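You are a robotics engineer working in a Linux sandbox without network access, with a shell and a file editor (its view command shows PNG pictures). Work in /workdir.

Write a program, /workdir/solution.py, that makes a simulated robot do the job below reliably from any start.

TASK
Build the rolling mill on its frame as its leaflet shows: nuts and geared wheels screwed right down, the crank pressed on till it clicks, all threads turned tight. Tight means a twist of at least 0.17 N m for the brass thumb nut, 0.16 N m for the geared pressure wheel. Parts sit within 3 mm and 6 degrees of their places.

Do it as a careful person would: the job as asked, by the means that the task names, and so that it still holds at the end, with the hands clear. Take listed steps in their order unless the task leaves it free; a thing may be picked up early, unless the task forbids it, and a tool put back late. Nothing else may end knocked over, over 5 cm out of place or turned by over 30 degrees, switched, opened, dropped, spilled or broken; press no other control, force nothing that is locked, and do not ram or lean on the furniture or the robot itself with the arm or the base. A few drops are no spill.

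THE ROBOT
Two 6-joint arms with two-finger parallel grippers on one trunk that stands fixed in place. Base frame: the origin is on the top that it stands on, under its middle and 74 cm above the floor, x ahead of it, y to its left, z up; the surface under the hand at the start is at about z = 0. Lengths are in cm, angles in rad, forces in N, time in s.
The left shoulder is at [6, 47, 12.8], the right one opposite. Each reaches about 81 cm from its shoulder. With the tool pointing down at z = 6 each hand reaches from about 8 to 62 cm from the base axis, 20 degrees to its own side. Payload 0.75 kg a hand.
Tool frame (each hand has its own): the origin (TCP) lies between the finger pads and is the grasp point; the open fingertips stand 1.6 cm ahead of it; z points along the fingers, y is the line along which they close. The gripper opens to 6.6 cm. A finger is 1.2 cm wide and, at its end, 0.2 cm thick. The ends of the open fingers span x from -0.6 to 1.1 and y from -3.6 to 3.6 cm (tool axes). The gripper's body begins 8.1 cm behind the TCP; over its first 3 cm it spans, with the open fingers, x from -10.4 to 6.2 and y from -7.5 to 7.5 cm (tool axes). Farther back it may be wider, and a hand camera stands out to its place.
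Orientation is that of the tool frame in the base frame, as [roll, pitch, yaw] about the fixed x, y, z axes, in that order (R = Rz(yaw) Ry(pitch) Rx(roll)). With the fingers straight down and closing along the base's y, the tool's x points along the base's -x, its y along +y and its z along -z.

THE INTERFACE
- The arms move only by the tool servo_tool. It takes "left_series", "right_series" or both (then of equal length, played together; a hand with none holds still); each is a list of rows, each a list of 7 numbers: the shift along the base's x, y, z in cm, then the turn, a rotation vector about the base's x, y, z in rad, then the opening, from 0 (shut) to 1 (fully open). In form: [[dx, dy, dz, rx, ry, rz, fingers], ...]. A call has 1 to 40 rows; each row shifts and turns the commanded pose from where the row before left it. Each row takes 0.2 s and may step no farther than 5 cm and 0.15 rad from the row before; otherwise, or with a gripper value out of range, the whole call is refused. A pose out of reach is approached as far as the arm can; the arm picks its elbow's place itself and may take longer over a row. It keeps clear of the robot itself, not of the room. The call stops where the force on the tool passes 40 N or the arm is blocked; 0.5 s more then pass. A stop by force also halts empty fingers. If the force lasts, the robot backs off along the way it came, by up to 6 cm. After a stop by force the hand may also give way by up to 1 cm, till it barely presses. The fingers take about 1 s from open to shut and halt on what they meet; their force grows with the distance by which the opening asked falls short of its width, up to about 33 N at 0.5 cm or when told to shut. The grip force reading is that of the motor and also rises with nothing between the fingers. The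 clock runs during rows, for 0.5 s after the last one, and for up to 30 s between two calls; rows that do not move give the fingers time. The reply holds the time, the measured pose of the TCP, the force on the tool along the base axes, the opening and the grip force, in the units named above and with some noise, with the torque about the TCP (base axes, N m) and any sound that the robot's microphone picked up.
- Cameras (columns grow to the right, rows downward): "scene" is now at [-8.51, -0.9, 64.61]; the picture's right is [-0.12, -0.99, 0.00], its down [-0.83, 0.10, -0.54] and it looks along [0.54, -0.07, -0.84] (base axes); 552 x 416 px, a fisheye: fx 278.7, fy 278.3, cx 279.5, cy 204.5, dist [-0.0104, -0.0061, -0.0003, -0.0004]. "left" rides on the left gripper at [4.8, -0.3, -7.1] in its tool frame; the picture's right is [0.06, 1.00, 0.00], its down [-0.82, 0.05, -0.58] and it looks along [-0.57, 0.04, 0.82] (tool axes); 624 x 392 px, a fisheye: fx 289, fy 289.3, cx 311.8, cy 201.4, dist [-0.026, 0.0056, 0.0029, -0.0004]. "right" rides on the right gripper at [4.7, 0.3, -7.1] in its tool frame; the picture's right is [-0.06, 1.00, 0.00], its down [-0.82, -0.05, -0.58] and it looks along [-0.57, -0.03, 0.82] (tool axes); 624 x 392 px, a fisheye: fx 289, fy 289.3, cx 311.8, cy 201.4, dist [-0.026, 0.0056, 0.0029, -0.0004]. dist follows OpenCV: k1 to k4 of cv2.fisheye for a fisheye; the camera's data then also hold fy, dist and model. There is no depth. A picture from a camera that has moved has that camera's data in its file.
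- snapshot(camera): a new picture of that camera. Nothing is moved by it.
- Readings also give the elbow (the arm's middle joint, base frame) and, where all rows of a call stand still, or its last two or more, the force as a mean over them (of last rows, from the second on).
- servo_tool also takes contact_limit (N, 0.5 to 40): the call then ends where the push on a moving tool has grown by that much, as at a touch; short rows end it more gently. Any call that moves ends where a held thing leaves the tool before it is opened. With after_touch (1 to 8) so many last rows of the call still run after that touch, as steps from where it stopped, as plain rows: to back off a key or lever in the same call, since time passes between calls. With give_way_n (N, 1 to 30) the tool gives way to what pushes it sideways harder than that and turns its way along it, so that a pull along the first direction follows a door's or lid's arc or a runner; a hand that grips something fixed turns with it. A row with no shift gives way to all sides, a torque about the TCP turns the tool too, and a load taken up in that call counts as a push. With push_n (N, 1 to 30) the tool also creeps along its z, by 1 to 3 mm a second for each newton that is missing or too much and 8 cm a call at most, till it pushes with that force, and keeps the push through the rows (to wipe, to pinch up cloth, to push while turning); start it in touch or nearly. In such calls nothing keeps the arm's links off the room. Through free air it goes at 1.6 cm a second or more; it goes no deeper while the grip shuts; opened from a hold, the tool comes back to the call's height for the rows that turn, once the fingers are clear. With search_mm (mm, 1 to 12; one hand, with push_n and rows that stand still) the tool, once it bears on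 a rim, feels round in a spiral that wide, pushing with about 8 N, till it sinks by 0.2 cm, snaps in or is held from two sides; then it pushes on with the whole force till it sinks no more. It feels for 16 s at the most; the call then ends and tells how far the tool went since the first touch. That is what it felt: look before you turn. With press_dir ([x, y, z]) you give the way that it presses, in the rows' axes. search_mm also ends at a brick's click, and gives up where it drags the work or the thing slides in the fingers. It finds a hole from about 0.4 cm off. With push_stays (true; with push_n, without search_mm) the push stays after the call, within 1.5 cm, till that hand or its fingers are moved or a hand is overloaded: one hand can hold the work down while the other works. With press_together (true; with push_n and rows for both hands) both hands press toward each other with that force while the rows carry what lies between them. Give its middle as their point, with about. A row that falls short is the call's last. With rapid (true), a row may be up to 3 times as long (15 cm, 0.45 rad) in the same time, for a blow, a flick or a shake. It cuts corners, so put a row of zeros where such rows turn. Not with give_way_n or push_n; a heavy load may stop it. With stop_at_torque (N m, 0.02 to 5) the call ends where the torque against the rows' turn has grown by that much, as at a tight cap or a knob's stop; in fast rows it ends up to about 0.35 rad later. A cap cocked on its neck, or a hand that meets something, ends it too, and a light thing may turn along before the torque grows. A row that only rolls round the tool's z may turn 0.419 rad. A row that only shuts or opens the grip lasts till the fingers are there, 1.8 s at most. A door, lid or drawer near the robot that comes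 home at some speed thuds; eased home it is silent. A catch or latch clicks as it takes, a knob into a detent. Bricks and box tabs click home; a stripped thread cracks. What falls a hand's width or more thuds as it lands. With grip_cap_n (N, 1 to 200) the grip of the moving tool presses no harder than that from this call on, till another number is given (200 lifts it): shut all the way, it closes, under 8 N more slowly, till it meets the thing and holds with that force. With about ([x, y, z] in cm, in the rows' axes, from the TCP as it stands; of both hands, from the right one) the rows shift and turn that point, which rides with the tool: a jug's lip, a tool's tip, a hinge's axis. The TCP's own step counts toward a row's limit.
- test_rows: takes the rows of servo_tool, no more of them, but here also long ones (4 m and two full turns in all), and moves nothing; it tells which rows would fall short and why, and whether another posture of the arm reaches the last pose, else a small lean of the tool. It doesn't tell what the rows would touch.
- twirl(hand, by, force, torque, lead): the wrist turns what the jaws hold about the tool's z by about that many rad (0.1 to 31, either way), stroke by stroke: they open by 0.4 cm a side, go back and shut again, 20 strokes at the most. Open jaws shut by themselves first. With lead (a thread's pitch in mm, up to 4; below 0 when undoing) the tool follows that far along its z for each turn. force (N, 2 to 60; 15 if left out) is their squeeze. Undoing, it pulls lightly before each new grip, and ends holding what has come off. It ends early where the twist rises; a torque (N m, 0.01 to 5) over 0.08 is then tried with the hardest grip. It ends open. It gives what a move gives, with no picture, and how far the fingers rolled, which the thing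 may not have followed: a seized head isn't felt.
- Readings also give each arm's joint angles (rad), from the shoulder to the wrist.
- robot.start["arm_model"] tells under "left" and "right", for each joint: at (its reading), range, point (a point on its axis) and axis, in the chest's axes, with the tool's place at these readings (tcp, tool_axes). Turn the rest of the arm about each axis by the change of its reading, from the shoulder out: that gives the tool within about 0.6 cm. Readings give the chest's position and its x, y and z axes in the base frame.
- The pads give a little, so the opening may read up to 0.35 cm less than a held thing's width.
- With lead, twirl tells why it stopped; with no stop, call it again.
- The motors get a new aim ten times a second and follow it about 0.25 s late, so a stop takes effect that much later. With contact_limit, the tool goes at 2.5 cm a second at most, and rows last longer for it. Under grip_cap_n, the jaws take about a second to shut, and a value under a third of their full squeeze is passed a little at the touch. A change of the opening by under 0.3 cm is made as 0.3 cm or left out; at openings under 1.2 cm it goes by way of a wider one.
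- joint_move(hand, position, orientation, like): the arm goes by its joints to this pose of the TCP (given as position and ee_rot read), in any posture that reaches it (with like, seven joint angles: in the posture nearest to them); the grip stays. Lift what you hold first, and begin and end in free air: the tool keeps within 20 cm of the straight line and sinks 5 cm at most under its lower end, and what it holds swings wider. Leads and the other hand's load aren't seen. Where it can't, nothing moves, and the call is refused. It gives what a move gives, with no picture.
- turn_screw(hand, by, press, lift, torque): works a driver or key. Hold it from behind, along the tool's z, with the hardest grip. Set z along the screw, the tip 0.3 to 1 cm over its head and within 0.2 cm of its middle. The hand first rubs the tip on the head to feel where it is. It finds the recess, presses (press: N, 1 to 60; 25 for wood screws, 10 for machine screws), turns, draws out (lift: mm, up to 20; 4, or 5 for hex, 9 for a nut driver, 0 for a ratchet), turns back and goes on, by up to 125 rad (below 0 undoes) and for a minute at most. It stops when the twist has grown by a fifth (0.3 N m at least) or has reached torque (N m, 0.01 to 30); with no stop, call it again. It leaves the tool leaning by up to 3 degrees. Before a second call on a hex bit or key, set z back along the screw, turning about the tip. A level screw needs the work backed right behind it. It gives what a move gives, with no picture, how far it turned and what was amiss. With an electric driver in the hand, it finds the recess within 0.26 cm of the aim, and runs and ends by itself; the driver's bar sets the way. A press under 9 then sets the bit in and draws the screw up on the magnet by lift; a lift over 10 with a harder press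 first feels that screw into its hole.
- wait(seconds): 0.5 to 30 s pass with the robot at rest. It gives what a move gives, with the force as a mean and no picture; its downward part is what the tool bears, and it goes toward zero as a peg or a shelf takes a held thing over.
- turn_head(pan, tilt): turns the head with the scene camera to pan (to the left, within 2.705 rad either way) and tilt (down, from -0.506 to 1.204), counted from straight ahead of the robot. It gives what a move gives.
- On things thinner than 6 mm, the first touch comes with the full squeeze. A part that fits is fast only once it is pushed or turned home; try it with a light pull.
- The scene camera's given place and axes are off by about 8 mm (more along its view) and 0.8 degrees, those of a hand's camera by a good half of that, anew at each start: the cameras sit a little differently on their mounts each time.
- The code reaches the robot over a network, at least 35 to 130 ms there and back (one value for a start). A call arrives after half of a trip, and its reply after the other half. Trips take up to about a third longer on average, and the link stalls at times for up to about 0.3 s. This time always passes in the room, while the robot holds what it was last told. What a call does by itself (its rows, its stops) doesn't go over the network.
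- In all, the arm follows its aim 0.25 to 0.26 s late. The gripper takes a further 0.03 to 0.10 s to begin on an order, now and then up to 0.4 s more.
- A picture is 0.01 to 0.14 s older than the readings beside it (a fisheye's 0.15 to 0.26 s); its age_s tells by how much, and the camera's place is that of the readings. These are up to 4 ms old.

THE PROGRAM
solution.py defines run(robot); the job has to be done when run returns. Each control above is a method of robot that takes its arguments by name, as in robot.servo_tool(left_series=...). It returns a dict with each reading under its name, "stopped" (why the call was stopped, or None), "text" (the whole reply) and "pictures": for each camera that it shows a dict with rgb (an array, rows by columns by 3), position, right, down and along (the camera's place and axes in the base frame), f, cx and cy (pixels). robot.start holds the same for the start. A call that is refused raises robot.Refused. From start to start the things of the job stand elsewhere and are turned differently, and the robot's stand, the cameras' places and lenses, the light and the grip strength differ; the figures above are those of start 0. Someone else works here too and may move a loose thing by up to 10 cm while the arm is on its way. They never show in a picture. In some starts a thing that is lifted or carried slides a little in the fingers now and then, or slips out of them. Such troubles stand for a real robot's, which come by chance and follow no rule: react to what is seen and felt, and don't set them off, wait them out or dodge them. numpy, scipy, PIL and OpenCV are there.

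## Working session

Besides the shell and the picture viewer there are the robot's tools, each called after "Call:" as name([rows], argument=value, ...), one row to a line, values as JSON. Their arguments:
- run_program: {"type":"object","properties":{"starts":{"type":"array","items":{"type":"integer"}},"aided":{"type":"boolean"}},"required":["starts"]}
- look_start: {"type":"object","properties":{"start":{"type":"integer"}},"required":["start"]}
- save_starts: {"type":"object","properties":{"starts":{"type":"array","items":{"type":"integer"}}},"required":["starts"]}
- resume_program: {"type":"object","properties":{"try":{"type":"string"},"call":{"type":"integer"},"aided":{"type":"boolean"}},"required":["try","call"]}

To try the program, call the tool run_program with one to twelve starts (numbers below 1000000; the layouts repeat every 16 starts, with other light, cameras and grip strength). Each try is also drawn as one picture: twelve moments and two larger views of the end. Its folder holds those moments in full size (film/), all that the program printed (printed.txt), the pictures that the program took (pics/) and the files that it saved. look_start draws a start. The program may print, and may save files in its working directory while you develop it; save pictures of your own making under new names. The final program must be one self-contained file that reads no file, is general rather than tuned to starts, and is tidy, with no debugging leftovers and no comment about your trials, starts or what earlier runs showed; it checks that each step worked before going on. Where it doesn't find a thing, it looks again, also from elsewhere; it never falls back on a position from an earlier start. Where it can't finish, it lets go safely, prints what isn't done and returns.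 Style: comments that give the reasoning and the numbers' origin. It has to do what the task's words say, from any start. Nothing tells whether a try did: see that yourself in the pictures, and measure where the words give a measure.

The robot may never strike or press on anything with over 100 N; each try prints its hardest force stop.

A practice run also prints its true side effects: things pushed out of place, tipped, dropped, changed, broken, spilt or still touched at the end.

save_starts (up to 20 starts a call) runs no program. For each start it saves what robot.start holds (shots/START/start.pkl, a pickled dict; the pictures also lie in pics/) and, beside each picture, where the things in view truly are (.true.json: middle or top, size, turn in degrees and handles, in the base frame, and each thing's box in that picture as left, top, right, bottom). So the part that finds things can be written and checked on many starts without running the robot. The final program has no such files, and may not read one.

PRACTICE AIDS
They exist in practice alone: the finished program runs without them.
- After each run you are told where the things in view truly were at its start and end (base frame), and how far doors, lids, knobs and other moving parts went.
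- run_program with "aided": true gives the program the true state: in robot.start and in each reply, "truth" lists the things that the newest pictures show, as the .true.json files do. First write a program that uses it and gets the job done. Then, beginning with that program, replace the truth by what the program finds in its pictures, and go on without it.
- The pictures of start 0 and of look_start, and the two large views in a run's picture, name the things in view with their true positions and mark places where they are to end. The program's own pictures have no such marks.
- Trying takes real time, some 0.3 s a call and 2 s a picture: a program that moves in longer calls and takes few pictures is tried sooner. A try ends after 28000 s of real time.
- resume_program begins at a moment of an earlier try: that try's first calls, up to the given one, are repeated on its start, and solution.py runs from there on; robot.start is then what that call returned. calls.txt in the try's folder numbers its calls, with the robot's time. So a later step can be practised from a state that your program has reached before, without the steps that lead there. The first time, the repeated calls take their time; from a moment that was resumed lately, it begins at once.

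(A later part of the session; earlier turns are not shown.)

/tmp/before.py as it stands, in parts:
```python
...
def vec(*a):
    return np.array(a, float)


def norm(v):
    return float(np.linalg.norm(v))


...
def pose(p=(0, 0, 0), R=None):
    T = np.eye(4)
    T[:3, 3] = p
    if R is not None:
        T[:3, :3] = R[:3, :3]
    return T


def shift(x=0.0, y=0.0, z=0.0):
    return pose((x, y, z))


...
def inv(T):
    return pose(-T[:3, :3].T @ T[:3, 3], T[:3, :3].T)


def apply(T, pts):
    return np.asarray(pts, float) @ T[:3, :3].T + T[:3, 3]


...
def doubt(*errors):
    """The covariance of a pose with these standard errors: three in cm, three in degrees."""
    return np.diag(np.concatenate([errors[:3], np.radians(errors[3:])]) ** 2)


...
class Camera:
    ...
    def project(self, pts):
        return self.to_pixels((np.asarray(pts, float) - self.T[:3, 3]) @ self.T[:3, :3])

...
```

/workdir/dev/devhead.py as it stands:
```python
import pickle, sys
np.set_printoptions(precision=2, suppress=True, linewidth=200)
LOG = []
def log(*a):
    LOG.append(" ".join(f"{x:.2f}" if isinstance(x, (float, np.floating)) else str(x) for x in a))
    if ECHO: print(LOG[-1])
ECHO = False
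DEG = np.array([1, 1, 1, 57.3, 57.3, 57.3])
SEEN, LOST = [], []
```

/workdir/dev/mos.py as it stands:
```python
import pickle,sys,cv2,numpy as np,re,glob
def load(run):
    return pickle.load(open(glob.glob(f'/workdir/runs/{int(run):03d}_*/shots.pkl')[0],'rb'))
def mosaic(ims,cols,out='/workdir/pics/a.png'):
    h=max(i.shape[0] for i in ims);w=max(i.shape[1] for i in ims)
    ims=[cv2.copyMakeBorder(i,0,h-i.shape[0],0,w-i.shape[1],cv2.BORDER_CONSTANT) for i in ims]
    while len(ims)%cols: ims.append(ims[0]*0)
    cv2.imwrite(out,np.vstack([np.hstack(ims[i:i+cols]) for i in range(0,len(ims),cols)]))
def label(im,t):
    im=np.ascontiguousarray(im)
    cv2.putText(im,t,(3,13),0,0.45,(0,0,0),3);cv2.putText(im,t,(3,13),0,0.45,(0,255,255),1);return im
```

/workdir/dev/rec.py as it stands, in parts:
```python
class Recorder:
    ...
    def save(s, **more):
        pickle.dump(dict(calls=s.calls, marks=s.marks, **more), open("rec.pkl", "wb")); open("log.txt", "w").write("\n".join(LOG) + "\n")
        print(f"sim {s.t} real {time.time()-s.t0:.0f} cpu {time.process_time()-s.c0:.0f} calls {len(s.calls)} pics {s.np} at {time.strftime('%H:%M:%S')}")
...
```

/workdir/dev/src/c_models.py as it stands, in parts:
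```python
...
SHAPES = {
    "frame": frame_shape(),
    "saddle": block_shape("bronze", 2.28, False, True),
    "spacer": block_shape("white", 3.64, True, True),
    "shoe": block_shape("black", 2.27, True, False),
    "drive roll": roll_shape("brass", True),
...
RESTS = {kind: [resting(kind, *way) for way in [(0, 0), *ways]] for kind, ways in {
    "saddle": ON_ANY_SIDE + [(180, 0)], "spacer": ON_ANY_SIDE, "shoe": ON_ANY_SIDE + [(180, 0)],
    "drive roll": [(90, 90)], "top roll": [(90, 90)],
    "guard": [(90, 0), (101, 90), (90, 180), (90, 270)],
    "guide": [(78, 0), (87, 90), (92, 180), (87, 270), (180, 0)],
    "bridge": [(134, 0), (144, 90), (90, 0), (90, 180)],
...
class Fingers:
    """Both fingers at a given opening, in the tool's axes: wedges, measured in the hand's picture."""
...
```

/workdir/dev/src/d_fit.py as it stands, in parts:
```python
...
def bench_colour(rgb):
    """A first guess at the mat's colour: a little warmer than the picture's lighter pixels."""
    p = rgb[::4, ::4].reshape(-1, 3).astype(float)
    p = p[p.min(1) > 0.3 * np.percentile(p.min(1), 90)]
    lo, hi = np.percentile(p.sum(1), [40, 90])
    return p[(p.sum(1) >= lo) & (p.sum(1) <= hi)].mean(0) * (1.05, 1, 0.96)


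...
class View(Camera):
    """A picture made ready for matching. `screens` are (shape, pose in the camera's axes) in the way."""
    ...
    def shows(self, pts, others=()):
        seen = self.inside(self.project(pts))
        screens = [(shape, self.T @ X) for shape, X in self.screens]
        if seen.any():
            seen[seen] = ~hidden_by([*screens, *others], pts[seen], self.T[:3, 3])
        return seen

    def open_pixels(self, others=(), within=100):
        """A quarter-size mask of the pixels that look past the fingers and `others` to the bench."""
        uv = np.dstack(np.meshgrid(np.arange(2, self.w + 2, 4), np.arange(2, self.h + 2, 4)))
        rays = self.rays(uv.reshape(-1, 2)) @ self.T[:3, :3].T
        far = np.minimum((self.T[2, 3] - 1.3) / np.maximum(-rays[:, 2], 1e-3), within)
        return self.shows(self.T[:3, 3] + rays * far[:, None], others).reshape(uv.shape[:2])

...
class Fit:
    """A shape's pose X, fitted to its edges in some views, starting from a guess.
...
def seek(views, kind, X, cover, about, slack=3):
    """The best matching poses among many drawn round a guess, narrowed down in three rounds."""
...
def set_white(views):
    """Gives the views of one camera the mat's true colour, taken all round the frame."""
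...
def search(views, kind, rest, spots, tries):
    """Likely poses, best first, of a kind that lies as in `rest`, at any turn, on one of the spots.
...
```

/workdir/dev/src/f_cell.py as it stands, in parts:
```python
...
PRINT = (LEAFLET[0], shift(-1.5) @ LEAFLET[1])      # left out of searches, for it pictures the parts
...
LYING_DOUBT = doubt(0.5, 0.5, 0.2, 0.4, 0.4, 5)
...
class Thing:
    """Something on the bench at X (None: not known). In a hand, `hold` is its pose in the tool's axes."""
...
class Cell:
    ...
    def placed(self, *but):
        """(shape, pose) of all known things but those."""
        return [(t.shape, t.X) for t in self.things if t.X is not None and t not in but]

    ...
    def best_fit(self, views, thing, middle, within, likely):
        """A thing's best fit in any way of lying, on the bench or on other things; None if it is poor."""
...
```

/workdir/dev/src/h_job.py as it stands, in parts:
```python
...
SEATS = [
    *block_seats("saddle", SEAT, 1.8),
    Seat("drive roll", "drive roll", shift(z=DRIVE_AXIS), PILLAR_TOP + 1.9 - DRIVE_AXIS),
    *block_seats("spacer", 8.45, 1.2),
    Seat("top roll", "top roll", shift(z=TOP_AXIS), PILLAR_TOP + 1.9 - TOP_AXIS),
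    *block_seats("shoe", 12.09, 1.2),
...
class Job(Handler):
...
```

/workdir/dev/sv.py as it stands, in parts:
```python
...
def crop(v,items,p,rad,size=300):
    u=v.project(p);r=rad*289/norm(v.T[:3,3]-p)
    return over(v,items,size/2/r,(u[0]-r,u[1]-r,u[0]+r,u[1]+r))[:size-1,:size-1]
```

```bash
cd /workdir/dev; sed -n '/^class Arm/,$p' src/e_arm.py | head -230; cat ../runs/032_start109/pics/558_right.json | tr -d ' \n' | cut -c1-600
```

```text
class Arm:
    """Moves one arm by its joints, and learns from its own pictures where it truly is.

    The robot takes steps of the tool's commanded pose, so each row is the step between the poses of
    two sets of commanded joint angles. `q` holds the angles as they are read, and `lead` how far
    the command is ahead of them, apart from the sag under gravity.
    """

    def __init__(self, robot, side):
        self.robot, self.side, self.sign = robot, side, 1 if side == "left" else -1
        self.base = self.told_base = np.eye(4)
        self.zeros, self.errors, self.sightings = np.zeros(6), np.zeros(18), {}
        self.mount = self.told_mount = inv(reading_pose(robot.start, side)) @ Camera(robot.start["pictures"][side]).T
        self.cover = self.prior = np.diag(np.concatenate([
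            np.diag(doubt(*BASE_DOUBT)), np.radians(JOINT_DOUBT) ** 2, np.diag(doubt(*MOUNT_DOUBT))]))
        self.white = bench_colour(robot.start["pictures"][side]["rgb"])
        self.lead, self.load, self.opening, self.held, self.clicked = np.zeros(6), 0.0, FULL_OPENING, None, False
        self.read(robot.start)

    def read(self, reply):
        self.reply = reply  # DEV
        self.width, self.force, self.torque = (reply[f"{self.side}_{name}"]
                                               for name in ("gripper_width", "force", "wrist_torque"))
        self.clicked |= any(sound in str(reply.get("heard")) for sound in ("click", "snap"))
        # The position reads to 0.1 mm and the angles only to 1.5 mrad, so it refines them.
        q, T = np.delete(reply[self.side + "_joint angles"], 2), reading_pose(reply, self.side)
        J, off = jacobian(self.side, q, T), -untwist(inv(T) @ forward(self.side, q))
        self.q = q + J.T @ np.linalg.solve(J @ J.T + np.diag([25, 25, 25, 1, 1, 1]), off)
        if self.held:
            self.held.X = self.tool() @ self.held.hold
        return reply

    def tool(self, q=None):
        return self.base @ forward(self.side, (self.q if q is None else q) + self.zeros)

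    def joints(self, T):
        """The readings at which the tool is truly at T; None if the arm can't work there."""
        q = inverse(self.side, inv(self.base) @ T)
        return q - self.zeros if q is not None and self.slack(q - self.zeros) > 0 else None

    @staticmethod
    def slack(q):
        """How far (rad) a posture is from the joints' stops and from a straight elbow or wrist."""
        return min((q - JOINT_MIN).min() - 0.05, (JOINT_MAX - q).min() - 0.05,
                   q[2] - 0.42, q[4] - 0.25, 2.1 - abs(q[3]))

    def eased(self, T, pivot, length=ARM_LENGTH):
        """The pose T, leant about a point just so far that the wrist is within the arm's length."""
        shoulder = apply(self.base, SHOULDER[self.side])
        for _ in range(3):
            wrist = apply(T, -HAND * EZ)
            axis = np.cross(wrist - pivot, unit(shoulder - wrist))
            excess = max(norm(wrist - shoulder) - length, 0)
            T = pose(pivot) @ turn(axis, min(math.degrees(excess / (norm(axis) + 1e-6)), 30)) @ pose(-pivot) @ T
        return T

    def raised(self, q, up, aside=(0, 0)):
        """The posture with the tool that much higher, and drawn in where the arm is too short for that."""
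        T = shift(*aside, up) @ forward(self.side, q)
        wrist = apply(T, -HAND * EZ) - SHOULDER[self.side]
        length = max(norm(wrist - (*aside, up)), ARM_LENGTH - 1.4)
        inward = min(math.sqrt(max(length ** 2 - wrist[2] ** 2, 100)) / norm(wrist[:2]) - 1, 0)
        higher = inverse(self.side, shift(*wrist[:2] * inward) @ T)
        return q if higher is None else np.clip(higher, JOINT_MIN + 0.06, JOINT_MAX - 0.06)

    def sag(self, q):
        """How far each joint hangs from its command, under the weights (N) of elbow, wrist and hand."""
        links = link_poses(self.side, q)
        return sum(-weight * GIVE * jacobian(self.side, q, pose(links[j][:3, 3]))[2] * (np.arange(6) < j)
                   for j, weight in ((2, 3.3), (3, 5.3), (6, 4.4 + self.load)))

    def bear(self, load):
        """From now on the hand carries that many newtons, while its command stays where it is."""
        before, self.load = self.sag(self.q), load
        self.lead = self.lead + self.sag(self.q) - before

    def play(self, q):
        return PLAY + 0.32 * np.abs(self.sag(q))

    def gaps(self, room, postures, opening=None, load=None):
        """For each posture, the least gap to the room; `load` is a (shape, pose in the tool's axes)."""
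        links = link_poses(self.side, np.atleast_2d(postures) + self.zeros)
        hand = [Fingers(self.width if opening is None else opening).hull(), HAND_BODY]
        if load:
            hand.append(apply(load[1], load[0].skin[::len(load[0].skin) // 70]))
        hand = np.vstack(hand)
        shoulder, elbow, wrist, tcp = (links[j][:, None, :3, 3] for j in (1, 2, 3, 6))
        chain = [a + (b - a) * np.array(shares)[:, None] for a, b, shares in (
            (wrist, tcp, (0.15, 0.3)), (elbow, wrist, np.linspace(0, 1, 8)), (shoulder, elbow, (0.4, 0.6, 0.8)))]
        points = np.concatenate([hand @ links[6][:, :3, :3].transpose(0, 2, 1) + tcp] + chain, 1)
        radii = np.where(np.arange(points.shape[1]) < len(hand), 0, LINK_RADIUS)
        return room.gaps(apply(self.base, points), radii).min(1)

    def send(self, postures, leads, rest=0, **options):
        """One row for each posture, commanded with its lead, then `rest` rows that stand still."""
        commands = [q - self.sag(q) + lead for q, lead in zip([self.q, *postures], [self.lead, *leads])]
        poses, rows, fingers = forward(self.side, commands), [], float(np.clip(self.opening / FULL_OPENING, 0, 1))
        for A, B in zip(poses, poses[1:]):
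            step = np.concatenate([B[:3, 3] - A[:3, 3], log_rot(B @ inv(A))])
            most = 0.415 if np.allclose(A[:3, 2:], B[:3, 2:]) else 0.148     # a pure roll may be longer
            n = max(1, math.ceil(norm(step[:3]) / 4.9), math.ceil(norm(step[3:]) / most))
            rows += [(step / n).tolist() + [fingers]] * n
        rows += [[0.0] * 6 + [fingers]] * rest
        for i in range(0, len(rows), 40):
            reply = self.read(self.robot.servo_tool(**{self.side + "_series": rows[i:i + 40]}, **options))
            if reply["stopped"]:
                break
        # A stop puts the command back to about where the tool is.
        self.lead = np.zeros(6) if reply["stopped"] else commands[-1] + self.sag(self.q) - self.q
        thing = self.held
        if thing and ("left the tool" in str(reply["stopped"]) or self.width < 0.4 * thing.grasp.width):
            self.held = None
            self.bear(0)
            thing.lose()
            raise Trouble(f"the {thing.kind} slipped out of the fingers")
        return reply

    def follow(self, postures, free=True, **options):
        """Goes through postures with friction made up for, and comes to rest.

        A joint's command changes sides only when the joint has some way to go in the new direction."""
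        play, mark, sides = self.play(postures[-1]), self.q, [np.zeros(6)]
        for q in postures:
            moves = (np.abs(q - mark) > 0.1 * play) | ((q - mark) * sides[-1] > 0)
            sides.append(np.where(moves, np.sign(q - mark), sides[-1]))
            mark = np.where(moves, q, mark)
        leads, steps = np.array(sides[1:]) * play, np.diff([self.q, *postures], axis=0)
        reply = self.send(postures, leads, 2, **options)
        if free and not reply["stopped"]:
            # A joint that has just moved freely trails by its play; the rest of its error lies in
            # where the command is thought to be, and is put right by saying so.
            last = np.abs(np.where(np.cumprod(leads[::-1] == leads[-1], 0), steps[::-1], 0).sum(0))
            self.lead = np.where(last > 2 * play + 0.004, leads[-1], np.clip(self.lead, -play, play))
        return reply

    def press(self, q, point, force):
        """Aims at a posture, and beyond it by what the joints give under a force (N) at a point."""
        torques = force @ jacobian(self.side, q + self.zeros, inv(self.base) @ pose(point))[:3]
        lead = GIVE * torques + np.tanh(2 * GIVE * torques / self.play(q)) * self.play(q)
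        return self.send(np.linspace(self.q, q, 6)[1:], np.linspace(self.lead, lead, 6)[1:], 2)

    def paced(self, corners, pace):
        """Postures along straight lines in joint space, one to a row: slow at corners and at full stretch."""
        postures = []
        for a, b in zip([self.q, *corners], corners):
            fine = np.linspace(a, b, 17)
            poses = forward(self.side, fine)
            rows = np.cumsum([0] + [
                max(np.abs(b - a).max() / 16 / JOINT_STEP, norm(B[:3, 3] - A[:3, 3]) / ROW_SHIFT,
                    math.radians(angle_between(A, B)) / ROW_TURN) / (pace * np.clip((q[2] - 0.3) / 0.5, 0.3, 1))
                for q, A, B in zip(fine, poses, poses[1:])])
            done = np.cumsum([0.4] + [1] * math.ceil(rows[-1] - 1.1) + [0.5, 0.2])
            postures += [a + (b - a) * s for s in np.interp(done * rows[-1] / done[-1], rows, np.linspace(0, 1, 17))]
        return postures

    def line(self, T, step, start=None):
        """Postures that take the tool straight to T, `step` cm to a row."""
        A = self.tool(start)
        n = max(1, math.ceil(max(norm(T[:3, 3] - A[:3, 3]), angle_between(A, T) / 4) / step))
        postures = [inverse(self.side, inv(self.base) @ blend(A, T, (i + 1) / n)) for i in range(n)]
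        if any(q is None or self.slack(q - self.zeros) < -0.12 for q in postures):
            raise Trouble(f"the {self.side} arm can't follow that line")
        return [q - self.zeros for q in postures]

    def nudge(self, T, pivot, step, least=1.0):
        """Postures for a short way to T, exact at the pivot and up to a degree off in their lean.

        A stiff joint that would have less than its play to go can't be placed that finely, so it
        stays where it is and the joints beyond it make up for that."""
        q, free = self.line(T, 99)[-1], np.ones(6, bool)
        J = jacobian(self.side, q + self.zeros, inv(self.base) @ pose(pivot)) * vec(1, 1, 1, 2, 2, 2)[:, None]
        for j in (0, 1, 2):
            if abs(q[j] - self.q[j]) < least * self.play(q)[j] * (0.4 if j == 2 else 1):
                free[j], rows = False, np.arange(6) != (2 if j == 2 and not free[1] else 6)
                q[free] += np.linalg.lstsq(J[rows][:, free], J[rows, j] * (q[j] - self.q[j]), rcond=None)[0]
                q[j] = self.q[j]
        return np.linspace(self.q, q, 1 + len(self.line(T, step)))[1:]

    @property
    def roll(self):
        """The last joint's angle (rad), counted clockwise as seen along the fingers."""
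        return ROLL_SIGN[self.side] * self.q[5]

    @property
    def twist(self):
        """The torque (N m) against a clockwise roll of the hand, with the joint's own friction."""
        return -np.dot(self.torque, forward(self.side, self.q)[:3, 2])

    def spin(self, angle, rate=0.4, **options):
        """Rolls the hand by an angle, `rate` rad to a row, while the other commands stay as they are."""
        end = self.q + ROLL_SIGN[self.side] * angle * np.eye(6)[5]
        postures = np.linspace(self.q, end, 2 + int(abs(angle) / rate))[1:]
        return self.send(postures, [self.lead] * len(postures), **options)

    def grip(self, opening, **options):
        """Moves the fingers. The joints are slackened first, or the hand would creep on meanwhile."""
        self.send([self.q], [np.zeros(6)])
        self.opening = opening
        return self.send([self.q], [self.lead], **options)

    def picture(self):
        """A new picture, placed where the arm's model has the camera."""
        view = View(self.robot.snapshot(camera=self.side)["pictures"][self.side], self.white)
        view.screens, view.q = [(Fingers(self.width), inv(self.mount))], self.q
        return view.placed(self.tool() @ self.mount)

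    def sensitivity(self, q):
        """How the camera's pose, in its own axes, depends on the 18 errors of the arm's model."""
        eye = self.tool(q) @ self.mount
        return np.hstack([adjoint(inv(eye)), jacobian(self.side, q + self.zeros, inv(self.base) @ eye), np.eye(6)])

    def calibrate(self):
        """Least squares for those errors over all sightings; those that disagree count for little."""
        for _ in range(3):
            A, b = np.linalg.inv(self.prior), -np.linalg.solve(self.prior, self.errors)
            for q, eye, weight in self.sightings.values():
                H, told = ((np.eye(18)[12:], self.mount) if q is None
                           else (self.sensitivity(q), self.tool(q) @ self.mount))
                off = untwist(inv(told) @ eye)
                surprise = off @ np.linalg.solve(np.linalg.inv(weight) + H @ self.cover @ H.T, off)
                G = H.T @ weight / (1 + (surprise / 25) ** 2)
                A, b = A + G @ H, b + G @ off
            self.errors = self.errors + np.linalg.solve(A, b)
            self.base, self.zeros = twist(self.errors[:6]) @ self.told_base, self.errors[6:12]
            self.mount = self.told_mount @ twist(self.errors[12:])
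        self.cover = np.linalg.inv(A)

    def place_by_frame(self, view, others):
        """The view, placed by the frame's edges in it, which also improves the model; else None."""
        self.base = twist(self.errors[:6]) @ self.told_base
{"position":[18.98,-9.79,31.59],"right":[0.0737,0.9973,0.0018],"down":[0.8503,-0.0638,0.5223],"along":[0.521,-0.0369,-0.8528],"f":289.0,"cx":311.8,"cy":201.4,"fy":289.3,"dist":[-0.026,0.0056,0.0029,-0.0004],"model":"fisheye","age_s":0.218}
```

```bash
cd /workdir/dev; sed -n '/def place_by_frame/,$p' src/e_arm.py; grep -n -A12 '"nut"' src/c_models.py | head -70; grep -n -B1 -A16 '^RESTS' src/c_models.py; sed -n 196,320p src/g_hand.py
```

```text
    def place_by_frame(self, view, others):
        """The view, placed by the frame's edges in it, which also improves the model; else None."""
        self.base = twist(self.errors[:6]) @ self.told_base
        view = view.placed(self.tool(view.q) @ self.mount)
        frame, X, H = SHAPES["frame"], np.eye(4), self.sensitivity(view.q)
        if view.shows(frame.skin[::25]).mean() < 0.15:
            return None
        cover = 2 * (H @ self.cover @ H.T + MODEL_DOUBT)
        far = norm(view.T[:3, 3] - frame.middle)
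        pixels = view.f[0] * math.sqrt(np.trace(cover[:3, :3]) / far ** 2 + np.trace(cover[3:, 3:]))
        if pixels > 6:
            X = seek([(view, view.open_pixels(others))], "frame", X, cover, view.T)[0]
        fit = Fit([view], frame, X, cover, others, view.T, reach=9)
        log("frame", self.side, "px", pixels, "edges", fit.edges, "n", fit.count, "moved", untwist(shift(z=-10) @ fit.X @ shift(z=10)) * DEG)  # DEV
        if fit.edges < 0.3 or fit.count < 60:
            return None
        # One sighting is kept for each neighbourhood of postures, since those err together.
        self.sightings[tuple(np.round(view.q / 0.25))] = (view.q, *fit.camera_alone(view.T, MODEL_DOUBT))
        self.calibrate()
        view = view.placed(inv(fit.X) @ view.T)
        self.base = view.T @ inv(self.tool(view.q) @ self.mount) @ self.base     # exact for moves from here
        return view

    def place_by_fingers(self, views):
        """Finds the camera's seat on the hand: the open fingers are what stays dark in all views."""
        light = np.sort([view.rgb for view in views], 0)[-4:-1].mean(0)
        view = View({**self.robot.start["pictures"][self.side], "rgb": light.astype(np.uint8)}, self.white)
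        view.T, fingers = self.mount, Fingers(self.width)
        p, _, _ = fingers.seen_edges(None)
        dark = (light.mean(2) < 0.42 * self.white.mean()).astype(np.uint8)
        away = cv2.distanceTransform(dark, cv2.DIST_L2, 3) + cv2.distanceTransform(1 - dark, cv2.DIST_L2, 3)
        shifts = box_points(-1.3, 1.3, -1.3, 1.3, -2.2, 2.2, 0.17) @ view.T[:3, :3].T
        best = shifts[np.minimum(sample(away, view.project(p + shifts[:, None])), 10).mean(1).argmin()]
        fit = Fit([view], fingers, pose(best), doubt(*MOUNT_DOUBT), about=view.T)
        log("fingers", self.side, fit.edges, untwist(inv(view.T) @ fit.X @ view.T) * DEG)  # DEV
        if fit.edges < 0.5:
            raise Trouble(f"the {self.side} camera does not show its own fingers")
        self.sightings["fingers"] = (None, *fit.camera_alone(view.T, doubt(0.02, 0.02, 0.03, 0.1, 0.1, 0.2)))
        self.calibrate()
        for view in views:
            view.screens = [(fingers, inv(self.mount))]


101:    "nut": Shape([Prism([ring(1.135), hole(0.3)], 0.3, 1.4, "brass"), Prism([ring(0.79), hole(0.3)], 0, 0.3, "brass")]),
102-    "wheel": wheel_shape(),
103-    "tee": tee_shape(),
104-    "crank": crank_shape(),
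105-    "cradle": cradle_shape(),
106-    "holder": Shape([Prism([rect(-2.7, 2.7, -9.5, 9.5), hole(0.55, 0, 7), hole(0.55, 0, -7)], 0, 2.78, "wood")],
107-                    gap=0.25),
108-}
109-
110-IN_CRADLE = {"cradle": np.eye(4), "drive roll": shift(-3.3, 0, 2.74), "top roll": shift(3.3, 0, 2.74)}
111-SHAPES["rolls"] = Shape([Prism(q.loops, q.lo[2], q.hi[2], q.paint, X @ q.T)
112-                         for kind, X in IN_CRADLE.items() for q in SHAPES[kind].prisms], gap=0.25)
113-SHAPES["rolls"].core = next(q for q in SHAPES["rolls"].prisms if q.paint == "brass")
--
118:               "nut": 1, "wheel": 360 / 22}      # after what turn about its z a kind looks the same again
119-
120-
121-def resting(kind, tilt, bearing):
122-    """The pose of a kind on the bench, tipped by `tilt` on to the side that it has at `bearing`."""
123-    R = turn(EY, tilt) @ turn(EZ, -bearing)
124-    return shift(z=-apply(R, SHAPES[kind].p)[:, 2].min() if tilt else -SHAPES[kind].floor) @ R
125-
126-
127-# How each kind can come to lie, worked out from its hull and its centre of volume; upright is first.
128-ON_ANY_SIDE = [(90, 0), (90, 90), (90, 180), (90, 270)]
129-RESTS = {kind: [resting(kind, *way) for way in [(0, 0), *ways]] for kind, ways in {
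130-    "saddle": ON_ANY_SIDE + [(180, 0)], "spacer": ON_ANY_SIDE, "shoe": ON_ANY_SIDE + [(180, 0)],
--
135:    "nut": [(90, 0), (90, 180), (180, 0)], "wheel": [(63, 0), (90, 0), (90, 180), (180, 0)],
136-    "tee": [(90, 90), (102, 90)], "crank": [(90, 87), (90, 273), (90, 0), (149, 180)],
137-    "cradle": [], "holder": []}.items()}
138-
139-TIP, PAD_X, FULL_OPENING = 1.6, 0.33, 6.6     # the fingertips' middle lies at tool z = TIP, x = PAD_X
140-
141-
142-class Fingers:
143-    """Both fingers at a given opening, in the tool's axes: wedges, measured in the hand's picture."""
144-
145-    def __init__(self, opening):
146-        self.half = opening / 2
147-        self.middle = vec(PAD_X, 0, TIP)
128-ON_ANY_SIDE = [(90, 0), (90, 90), (90, 180), (90, 270)]
129:RESTS = {kind: [resting(kind, *way) for way in [(0, 0), *ways]] for kind, ways in {
130-    "saddle": ON_ANY_SIDE + [(180, 0)], "spacer": ON_ANY_SIDE, "shoe": ON_ANY_SIDE + [(180, 0)],
131-    "drive roll": [(90, 90)], "top roll": [(90, 90)],
132-    "guard": [(90, 0), (101, 90), (90, 180), (90, 270)],
133-    "guide": [(78, 0), (87, 90), (92, 180), (87, 270), (180, 0)],
134-    "bridge": [(134, 0), (144, 90), (90, 0), (90, 180)],
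135-    "nut": [(90, 0), (90, 180), (180, 0)], "wheel": [(63, 0), (90, 0), (90, 180), (180, 0)],
136-    "tee": [(90, 90), (102, 90)], "crank": [(90, 87), (90, 273), (90, 0), (149, 180)],
137-    "cradle": [], "holder": []}.items()}
138-
139-TIP, PAD_X, FULL_OPENING = 1.6, 0.33, 6.6     # the fingertips' middle lies at tool z = TIP, x = PAD_X
140-
141-
142-class Fingers:
143-    """Both fingers at a given opening, in the tool's axes: wedges, measured in the hand's picture."""
144-
145-    def __init__(self, opening):
    # ---- taking up and setting down ----

    def locate(self, arm, thing, anew=False):
        """Fits a thing in a new picture; `anew` tries other turns of it, and after a fall other sides up."""
        view, others, shape = self.look(arm), self.placed(thing), thing.shape
        fit = Fit([view], shape, thing.X, LYING_DOUBT, others, reach=14)
        if anew:
            spot = apply(thing.X @ shape.core.T, (shape.core.lo + shape.core.hi) / 2) * (1, 1, 0)
            level = shift(z=apply(thing.X, shape.p)[:, 2].min())
            rests = [thing.X] + [level @ rest for rest in RESTS[thing.kind] if thing.missed_at]
            fits = [Fit([view], shape, X, LYING_DOUBT, others, reach=9) for rest in rests
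                    for _, X, _ in search([(view, view.open_pixels())], thing.kind, rest, spot[None], 1)]
            log("  anew", fit.evidence, *(f.evidence for f in fits))  # DEV
            fit = max([fit] + [f for f in fits if f.evidence > 1.12 * fit.evidence], key=lambda f: f.evidence)
        log("locate", thing.kind, fit.edges, fit.colour, fit.count, fit.X[:3, 3] - thing.X[:3, 3], angle_between(fit.X, thing.X))  # DEV
        if fit.quality < LEAST_QUALITY[thing.kind] and fit.edges < 0.35:     # glare can hide its colour
            thing.lose()
            raise Trouble(f"the {thing.kind} is not where it was")
        thing.X = fit.X

    @staticmethod
    def glide(arm, T, step=0.6, **options):
        """Takes the tool straight to T, with the lean that its reach calls for."""
        pivot = (T @ (arm.held.hold if arm.held else shift(z=TIP)))[:3, 3]
        T = arm.eased(T, pivot)
        short = norm(T[:3, 3] - arm.tool()[:3, 3]) < 2 and angle_between(T, arm.tool()) < 4
        return arm.follow(arm.nudge(T, pivot, step) if short else arm.line(T, step), **options)

    def pick(self, arm, thing, grasp):
        """Takes a thing up and measures how it is held. False if it lay otherwise than was thought."""
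        before, room, arm.opening = thing.X, self.room(), FULL_OPENING
        q = arm.joints(arm.eased(before @ grasp.T, apply(before, grasp.point)))
        back = -forward(arm.side, q)[:3, 2]
        stands = [arm.raised(q, far * back[2], far * back[:2]) for far in (7.5, 5, APPROACH)]
        self.go(arm, stands[np.minimum(arm.gaps(room, stands, FULL_OPENING), 0.8).argmax()])
        self.locate(arm, thing, anew=True)
        if norm(thing.X[:3, 3] - before[:3, 3]) > 1.2 or angle_between(thing.X, before) > 12:
            return False
        arm.opening = grasp.wide
        self.glide(arm, thing.X @ grasp.T @ shift(z=-APPROACH), 1.2)
        self.locate(arm, thing)
        T = thing.X @ grasp.T
        for _ in range(3):
            self.glide(arm, T)
            off = apply(inv(T) @ arm.tool(), TIP * EZ) - TIP * EZ
            log("pick error", off)  # DEV
            if norm(off[:2]) < 0.22 and -0.25 < off[2] < 0.6:
                break
            if off[2] < -1.0:       # more than friction alone can hold the arm back
                self.release(arm, grasp.wide, -4 * T[:3, 2])
                raise Trouble(f"the hand met something on its way to the {thing.kind}")
        arm.grip(0, grip_cap_n=200)
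        log("grip", arm.width, grasp.width, arm.reply[arm.side + "_finger_force"])  # DEV
        # The pads give, and they sink in between a gear's teeth.
        if not 0.85 * grasp.width - 0.3 < arm.width < grasp.width + 0.25:
            width = arm.width
            self.release(arm, grasp.wide, -4 * T[:3, 2])
            raise Trouble(f"the fingers shut to {width:.1f} cm on the {thing.kind}, which is {grasp.width} cm wide")
        # Of the hand's error, only what lies in the pads' plane stays; they square up the rest.
        off = untwist(inv(arm.tool() @ shift(z=1)) @ T @ shift(z=1)) * (1, 0, 1, 0, 1, 0)
        up = self.lift(self.room(thing), thing, thing.X)
        thing.hold = shift(z=1) @ twist(off) @ shift(z=-1) @ inv(grasp.T)
        thing.arm, thing.grasp, thing.clearness, arm.held = arm, grasp, 0.0, thing
        arm.bear(WEIGHT.get(thing.kind, 1))
        self.glide(arm, shift(z=up) @ T, 1.0)
        log("lifted", up, arm.tool()[:3, 3] - T[:3, 3], arm.reply[arm.side + "_force"])  # DEV
        self.look(arm)
        return True

    def carry(self, arm, X):
        """Brings the held thing to X through free air, and has a look there."""
        q = arm.joints(arm.eased(X @ inv(arm.held.hold), X[:3, 3]))
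        if q is None:
            raise Trouble(f"the {arm.side} arm can't take the {arm.held.kind} there")
        self.go(arm, q)
        self.look(arm)

    def steer(self, arm, X, step=0.6, **options):
        """Takes the held thing straight to X; tells where it got to, in the axes of X."""
        stopped = self.glide(arm, X @ inv(arm.held.hold), step, **options)["stopped"]
        log("steer", untwist(inv(X) @ arm.held.X) * DEG, arm.reply[arm.side + "_force"], arm.width)  # DEV
        sideways = norm(((inv(X) @ arm.base)[:3, :3] @ arm.force)[:2])
        if sideways > 25 or (stopped and "contact_limit" not in options):       # friction explains 15 N
            raise Trouble(f"the {arm.held.kind} has come up against something")
        return (inv(X) @ arm.held.X)[:3, 3]

    def release(self, arm, opening, away):
        """Opens the fingers and draws them off along the vector `away`."""
        arm.held = None
        arm.grip(opening)
        arm.bear(0)
        self.glide(arm, pose(away) @ arm.tool(), 1.0)

    def put(self, arm, X):
        thing = arm.held
        self.carry(arm, shift(z=2.5) @ X)
        self.steer(arm, shift(z=0.4) @ X)
        self.steer(arm, shift(z=-0.15) @ X, 0.2, free=False)
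        thing.X = X
        self.release(arm, thing.grasp.wide, -4 * arm.tool()[:3, 2])

    def set_aside(self, arm, away_from=(0, 0, 99)):
        """Lays the held thing on the bench, upright if the way it now sits in the fingers allows."""
        thing = arm.held
        grasp, R = thing.grasp.as_held(thing.hold), DOWN @ pose(R=thing.hold[:3, :3])
        as_it_hangs = shift(z=-apply(R, thing.shape.p)[:, 2].min()) @ R
        for rest in RESTS[thing.kind] + [as_it_hangs, shift(z=1) @ as_it_hangs]:
            for X in itertools.islice(self.clear_places(thing, rest), 160 * (lean_of(rest @ grasp.T) < 55)):
                if norm(X[:3, 3] - away_from) > HAND_SPAN and self.bench_ways(thing, X, [(arm, grasp)]):
                    return self.put(arm, X)
        raise Trouble(f"there is no place to lay the {thing.kind}")

    def make_room(self, thing):
        """Where no hand can get at a thing, lays the nearest other loose part well away from it."""
        loose = {t: norm(t.middle - thing.middle) for t in self.things
                 if t.kind in HOLDS and t.kind != thing.kind and t.X is not None and not t.fitted}
        for other, distance in best(loose, None).items():
            for arm, grasp in self.bench_ways(other, other.X) if distance < HAND_SPAN else ():
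                return self.pick(arm, other, grasp) and self.set_aside(arm, thing.middle)
        raise Missing(f"no hand can get at the {thing.kind}")
```

```bash
cd /workdir/runs/032_start109; python - <<'E'
from PIL import Image
pts={'553_right':(281,410-261),'555_right':(586-416,429-261),'558_right':(1147-832,295-261),'562_right':(270,720-522),'569_left':(1448-1248,560-522),'578_right':(1468-1248,946-783),'586_left':(1054-832,1171-1044),'588_left':(1388-1248,1123-1044),'590_left':(60,1346-1305),'592_left':(590-416,1496-1305)}
W=Image.new('RGB',(240*5,480))
for i,(k,(x,y)) in enumerate(pts.items()):
    x,y=int(x*1.5),int(y*1.5)
    W.paste(Image.open(f'pics/{k}.png').crop((x-24,y-24,x+24,y+24)).resize((240,240),Image.BICUBIC),((i%5)*240,(i//5)*240))
W.save('/workdir/dev/m109b.png')
E
```

```text
(no output)
```

View /workdir/dev/m109b.png

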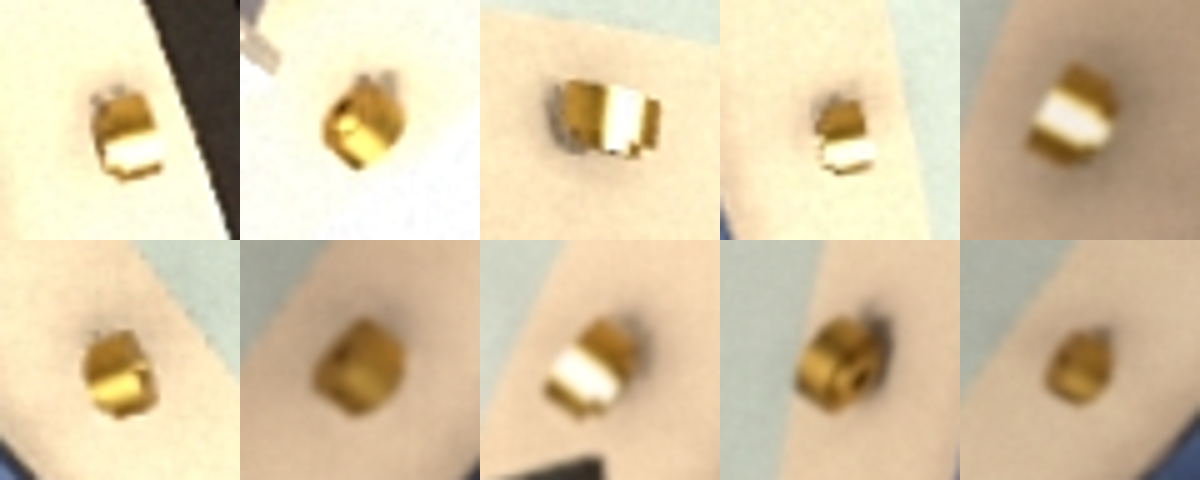

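```bash
cd /workdir/dev; cat > t109.py <<'E'
import sys, json, glob, pickle, time
sys.path[:0]=['src','.']
import devhead
from h_job import *
import h_job, f_cell
from PIL import Image
def load(f):
    d=json.load(open(f[:-4]+'.json')); d['rgb']=np.array(Image.open(f).convert('RGB')); return d
def views_of(run, first, fy, done):
    base=inv(shift(32,fy))
    things=[Thing("frame",np.eye(4))]
    for s in SEATS[:done]:
        t=Thing(s.kind,s.X); t.fitted=True; things.append(t)
    others=[(t.shape,t.X) for t in things[1:]]
    out={'left':[], 'right':[]}
    for f in sorted(glob.glob(f'../runs/{run}/pics/*.png')):
        n,side=f.split('/')[-1][:-4].split('_')
        if int(n)<first or side=='scene': continue
        d=load(f); v=View(d,bench_colour(d['rgb'])); v=v.placed(base@v.T)
        mount=pose(vec(4.75,0.3 if side=='right' else -0.3,-7.1),np.array([[0.06*(1 if side=='left' else -1),1,0],[-0.82,0.05*(1 if side=='left' else -1),-0.58],[-0.57,0.04*(1 if side=='left' else -1),0.82]]).T)
        v.screens=[(Fingers(6.6),inv(mount))]
        cover=doubt(0.8,0.8,0.8,3,3,3)
        X=seek([(v,v.open_pixels(others))],"frame",np.eye(4),cover,v.T)[0]
        fit=Fit([v],SHAPES['frame'],X,cover,[(s,X@Y) for s,Y in others],v.T,reach=9)
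        v=v.placed(inv(fit.X)@v.T); v.name=n; v.e=fit.edges; v.n=fit.count
        out[side].append(v)
    for s in out:
        if out[s]: set_white(out[s])
    return things, sorted(out['left']+out['right'],key=lambda v:v.name)
if __name__=='__main__':
    things,views=views_of('032_start109',553,3,12)
    P=vec(19.1-32,7.9-3,1.1)
    for v in views: print(v.name, round(v.e,2), round(v.n), np.round(v.project(P[None])[0]/1.5), round(norm(v.T[:3,3]-P)), v.shows(P[None]))
    for v in views: v.maps={}
    pickle.dump((things,views),open('v109.pkl','wb'))
E
python t109.py 2>&1 | tail -25; sed -n 76,92p src/f_cell.py
```

```text
Traceback (most recent call last):
  File "/workdir/dev/t109.py", line 3, in <module>
    import devhead
  File "/workdir/dev/devhead.py", line 2, in <module>
    np.set_printoptions(precision=2, suppress=True, linewidth=200)
    ^^
NameError: name 'np' is not defined
        raise Missing("the mill's frame is not to be seen")

    def placed(self, *but):
        """(shape, pose) of all known things but those."""
        return [(t.shape, t.X) for t in self.things if t.X is not None and t not in but]

    def room(self, *but, beside=None, more=()):
        """What there is to keep clear of, without those things; with the arm `beside`, if given."""
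        placed = [(shape.bulk, X) for shape, X in self.placed(*but)] + KEEP_OUT + [(ROBOT_FEET, self.base), *more]
        if beside:
            links = link_poses(beside.side, beside.q + beside.zeros)
            placed += [([box(-10.4, 6.2, -7.5, 7.5, -22, TIP, None)], beside.base @ links[6]),
                       ([box(-4, 4, -4, 4, -3, FOREARM + 3, None)], beside.base @ links[2])]
        return Room(placed)

    def other(self, arm):
        return self.arms[arm is self.arms[0]]
```

```bash
cd /workdir/dev; head -12 src/a_geom.py | cut -c1-150; grep -n "DEV" src/a_geom.py; head -12 t28.py | cut -c1-170; sed -i '/^import devhead/d' t109.py; python t109.py 2>&1 | tail -25
```

```text
"""Builds the rolling mill on its frame, in the order of its leaflet.

The parts fit with under a millimetre of play, while the arms' readings are off by several
millimetres and degrees.  So everything is steered by the hand cameras: the known shapes of the kit
are fitted to the edges in their pictures.  The frame, which is screwed to the bench, serves as the
reference; one picture that shows both it and the held part tells how the two are lined up.

Each step fetches a part, offers it to its seat, feels it in, screws or presses it home where that
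is called for, and looks whether it sits.  After a slip or a miss the part is looked for again and
the step begins anew.
"""
import copy
16:import time  # DEV
205:exec(open('/workdir/dev/devhead.py').read()); ECHO = True  # DEVHEAD
from dv import *
# crop round a point in the views that show it
a=sys.argv[1:];d=rec(a[0],a[1]);S=seen(d);p=vec(*map(float,a[2].split(',')));ims=[]
for i in (map(int,a[4:]) if a[4:] else S):
    v,items=sview(S[i])
    if not v.shows(p[None])[0]: continue
    u=v.project(p);far=norm(v.T[:3,3]-p);r=float(a[3])*289/far
    print(i,far,v.T[:3,3])
    ims.append(label(over(v,[],200/r,(u[0]-r,u[1]-r,u[0]+r,u[1]+r))[:399,:399],str(i)))
mosaic(ims[:6],3)
553 0.56 482 [282. 151.] 39 [ True]
555 0.75 299 [170. 168.] 41 [ True]
558 0.48 319 [315.  35.] 36 [ True]
560 0.49 244 [316. 108.] 36 [False]
562 0.5 404 [270. 201.] 47 [ True]
564 0.6 232 [172. 209.] 48 [ True]
567 0.16 74 [164. -63.] 33 [False]
569 0.57 352 [199.  37.] 32 [ True]
572 0.57 312 [258. 210.] 54 [ True]
574 0.45 314 [318. 182.] 53 [False]
576 0.22 37 [370. 148.] 57 [False]
578 0.44 432 [219. 165.] 40 [ True]
581 0.61 340 [297. 121.] 38 [False]
583 0.7 227 [349.  84.] 48 [ True]
586 0.47 353 [223. 128.] 36 [ True]
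588 0.53 358 [138.  80.] 33 [ True]
590 0.57 285 [60. 41.] 40 [ True]
592 0.41 341 [175. 191.] 47 [ True]
594 0.48 266 [107. 157.] 46 [False]
596 0.28 38 [ 48. 121.] 51 [ True]
```

```bash
cd /workdir/dev; cat > t110.py <<'E'
from t109 import *
things,views=pickle.load(open('v109.pkl','rb'))
job=Job.__new__(Job); job.things=things; job.base=inv(shift(32,3))
nut=Thing('nut'); things.append(nut)
vm=[(v,v.open_pixels([PRINT])) for v in views]
P=vec(19.1-32,7.9-3,1.1)
for n,within,last in ((3,16,vec(-8,-14,3)),(8,26,vec(-8,-14,3)),(20,99,vec(-8,-14,3))):
    t=time.time(); f=job.best_fit(vm[:n],nut,last,within,[]); print(n, f and (f.X[:3,3],f.quality), time.time()-t)
    for rest in RESTS['nut']:
        for s,X,near in search(vm[:n],'nut',rest,(P*(1,1,0))[None],1):
            f=Fit([v for v,_ in near],nut.shape,X,LYING_DOUBT,job.placed(nut))
            print('  at truth',round(s,2),[v.name for v,_ in near],round(f.edges,2),round(f.colour,2),round(f.count),round(f.quality,2),np.round(apply(f.X,nut.shape.middle)-P,2),np.round(f.X[:3,2],2))
E
python t110.py 2>&1 | head -30
```

```text
  fits 0.17(-3,-1,11 t90 n36) 0.16(-3,-1,11 t90 n35) 0.16(-3,-1,11 t90 n28) 0.12(-3,-2,11 t86 n32) 0.10(-4,1,11 t138 n52)
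3 None 1.9254953861236572
  at truth 0.43 ['558', '553', '555'] 0.22 0.74 141 0.18 [-0.19  0.07 -0.42] [-0. -0.  1.]
  at truth 0.47 ['558', '553', '555'] 0.3 0.85 122 0.26 [-0.13 -0.14 -0.  ] [1. 0. 0.]
  at truth 0.45 ['558', '553', '555'] 0.27 0.86 128 0.24 [-0.13 -0.15  0.04] [ 1.   -0.05  0.  ]
  at truth 0.49 ['558', '553', '555'] 0.2 0.73 182 0.15 [-0.2   0.22 -0.32] [-0.  0. -1.]
  fits 0.49(-3,4,16 t0 n57) 0.42(-3,4,16 t1 n56) 0.20(-2,6,16 t90 n66) 0.19(-12,5,1 t90 n204) 0.19(-12,5,1 t90 n200)
8 None 2.7401161193847656
  at truth 0.41 ['569', '558', '553', '555'] 0.22 0.72 202 0.17 [-0.18 -0.01 -0.33] [0. 0. 1.]
  at truth 0.44 ['569', '558', '553', '555'] 0.25 0.81 172 0.21 [-0.14 -0.11 -0.02] [ 1.   -0.02  0.  ]
  at truth 0.42 ['569', '558', '553', '555'] 0.23 0.84 176 0.2 [-0.2  -0.06 -0.04] [ 1.   -0.09  0.  ]
  at truth 0.41 ['569', '558', '553', '555'] 0.18 0.72 262 0.14 [-0.19  0.07 -0.18] [-0.  0. -1.]
  fits 0.29(-3,4,16 t0 n140) 0.26(-3,4,16 t2 n132) 0.19(8,-43,1 t104 n182) 0.18(-1,49,-0 t0 n179) 0.17(6,-43,1 t103 n204)
20 None 5.559229373931885
  at truth 0.36 ['569', '588', '586', '558'] 0.15 0.62 216 0.1 [-0.26 -0.03 -0.36] [-0. -0.  1.]
  at truth 0.46 ['569', '588', '586', '558'] 0.26 0.81 217 0.22 [ 0.04 -0.14 -0.18] [-0.99  0.14  0.  ]
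  at truth 0.47 ['569', '588', '586', '558'] 0.26 0.82 212 0.22 [ 0.04 -0.14 -0.18] [-0.99  0.14  0.  ]
  at truth 0.37 ['569', '588', '586', '558'] 0.17 0.6 316 0.11 [-0.04 -0.31 -0.52] [-0.  0. -1.]
```

```bash
cd /workdir/dev; grep -l "lost\|LOST" *.py | tr '\n' ' '; echo; cat dv.py | cut -c1-200 | head -50; for f in $(grep -l "best_fit" t*.py | head -3); do echo "--- $f"; cat $f | cut -c1-220 | head -30; done
```

```text
devhead.py st.py x_job.py 
import sys; sys.path.insert(0,'/workdir/dev/src')
import glob,os,importlib
globals().update({k:v for k,v in vars(importlib.import_module(os.path.basename(sorted(glob.glob("/workdir/dev/src/[a-z]_*.py"))[-1])[:-3])).items() if not k.startswith("__")})
from mos import *
def wrap(deg,period=360.0): return (deg+period/2)%period-period/2
np.set_printoptions(precision=2,suppress=True,linewidth=170)
def start(s): return pickle.load(open(f'/workdir/shots/{s}/start.pkl','rb'))
COL=[(0,0,255),(0,255,0),(255,0,255),(255,128,0),(0,255,255)]
def over(v,items,z=1,box=None,others=(),flip=True):
    im=(255*(v.rgb[:,:,::-1]/255.)**0.8).astype(np.uint8);x0,y0,x1,y1=box or (0,0,v.w,v.h)
    im=cv2.warpAffine(im,np.array([[z,0,-x0*z],[0,z,-y0*z]],float),(int((x1-x0)*z),int((y1-y0)*z)),flags=cv2.INTER_CUBIC)
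    for k,(sh,X) in enumerate(items):
        p=visible_edges(v,sh,X,[o for j,o in enumerate(items) if j!=k]+list(others))[0]
        for u in ((v.project(apply(X,p))-[x0,y0])*z).round().astype(int):
            if 0<=u[0]<im.shape[1] and 0<=u[1]<im.shape[0]: im[u[1]:u[1]+(2 if z>2 else 1),u[0]:u[0]+(2 if z>2 else 1)]=COL[k%5]
    return np.ascontiguousarray(im[::-1,::-1]) if flip else im
def rec(run,st):
    d=pickle.load(open(f'/workdir/runs/{int(run):03d}_start{st}/rec.pkl','rb'))
    return d
def pic(r,c=None):
    p=r['pictures'][c or list(r['pictures'])[0]]
    return {**p,'rgb':cv2.imdecode(p['rgb'],1)}
def unpack(r): return {**r,'pictures':{c:pic(r,c) for c in r['pictures']}}
class Replay:
    def __init__(s,run,st):
        s.d=rec(run,st);s.C=s.d['calls'];s.start=unpack(s.C[0][2])
    def view(s,arm,i):
        j=i
        while 'time_s' not in s.C[j][2] or arm.side+'_position' not in s.C[j][2]: j-=1
        arm.read(s.C[j][2]);s.i=i;return arm.picture()
    def snapshot(s,camera): return unpack(s.C[s.i][2])
NAMES={'saddle':'saddle','drive':'drive roll','spacer':'spacer','top roll':'top roll','shoe':'shoe','bridge':'bridge','tee':'tee','guard':'guard','guide':'guide','nut':'nut','wheel':'wheel'}
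def truth(r,base=np.eye(4)):
    out=[]
    for t in r.get('truth',[]):
        k=[v for n,v in NAMES.items() if n in t['name']]
        if not k: continue
        k=k[0];yaw=t['yaw']+(0 if 'roll' in k else -90 if k in('bridge','tee') else 90);sh=SHAPES[k]
        out.append((k,base@pose(t['centre'])@turn(EZ,yaw)@pose(-sh.middle+(0.15*EZ if k=='nut' else 0))))
    return out
exec(open('/workdir/dev/rec.py').read())
def true_base(base):
    b=inv(base)[1,3]; return shift(-32,-round((b-3)/10)*10-3)
def seen(d):
    out={}
    for i,T,M,w,things in d['seen']:
        n,kw,r=d['calls'][i];a=[a for a in d['state']['arms'] if a['side']==kw['camera']][0]
        out[i]=(r,a['white'],T,M,w,things)
    return out
def sview(s):
--- t110.py
from t109 import *
things,views=pickle.load(open('v109.pkl','rb'))
job=Job.__new__(Job); job.things=things; job.base=inv(shift(32,3))
nut=Thing('nut'); things.append(nut)
vm=[(v,v.open_pixels([PRINT])) for v in views]
P=vec(19.1-32,7.9-3,1.1)
for n,within,last in ((3,16,vec(-8,-14,3)),(8,26,vec(-8,-14,3)),(20,99,vec(-8,-14,3))):
    t=time.time(); f=job.best_fit(vm[:n],nut,last,within,[]); print(n, f and (f.X[:3,3],f.quality), time.time()-t)
    for rest in RESTS['nut']:
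        for s,X,near in search(vm[:n],'nut',rest,(P*(1,1,0))[None],1):
            f=Fit([v for v,_ in near],nut.shape,X,LYING_DOUBT,job.placed(nut))
            print('  at truth',round(s,2),[v.name for v,_ in near],round(f.edges,2),round(f.colour,2),round(f.count),round(f.quality,2),np.round(apply(f.X,nut.shape.middle)-P,2),np.round(f.X[:3,2],2))
```

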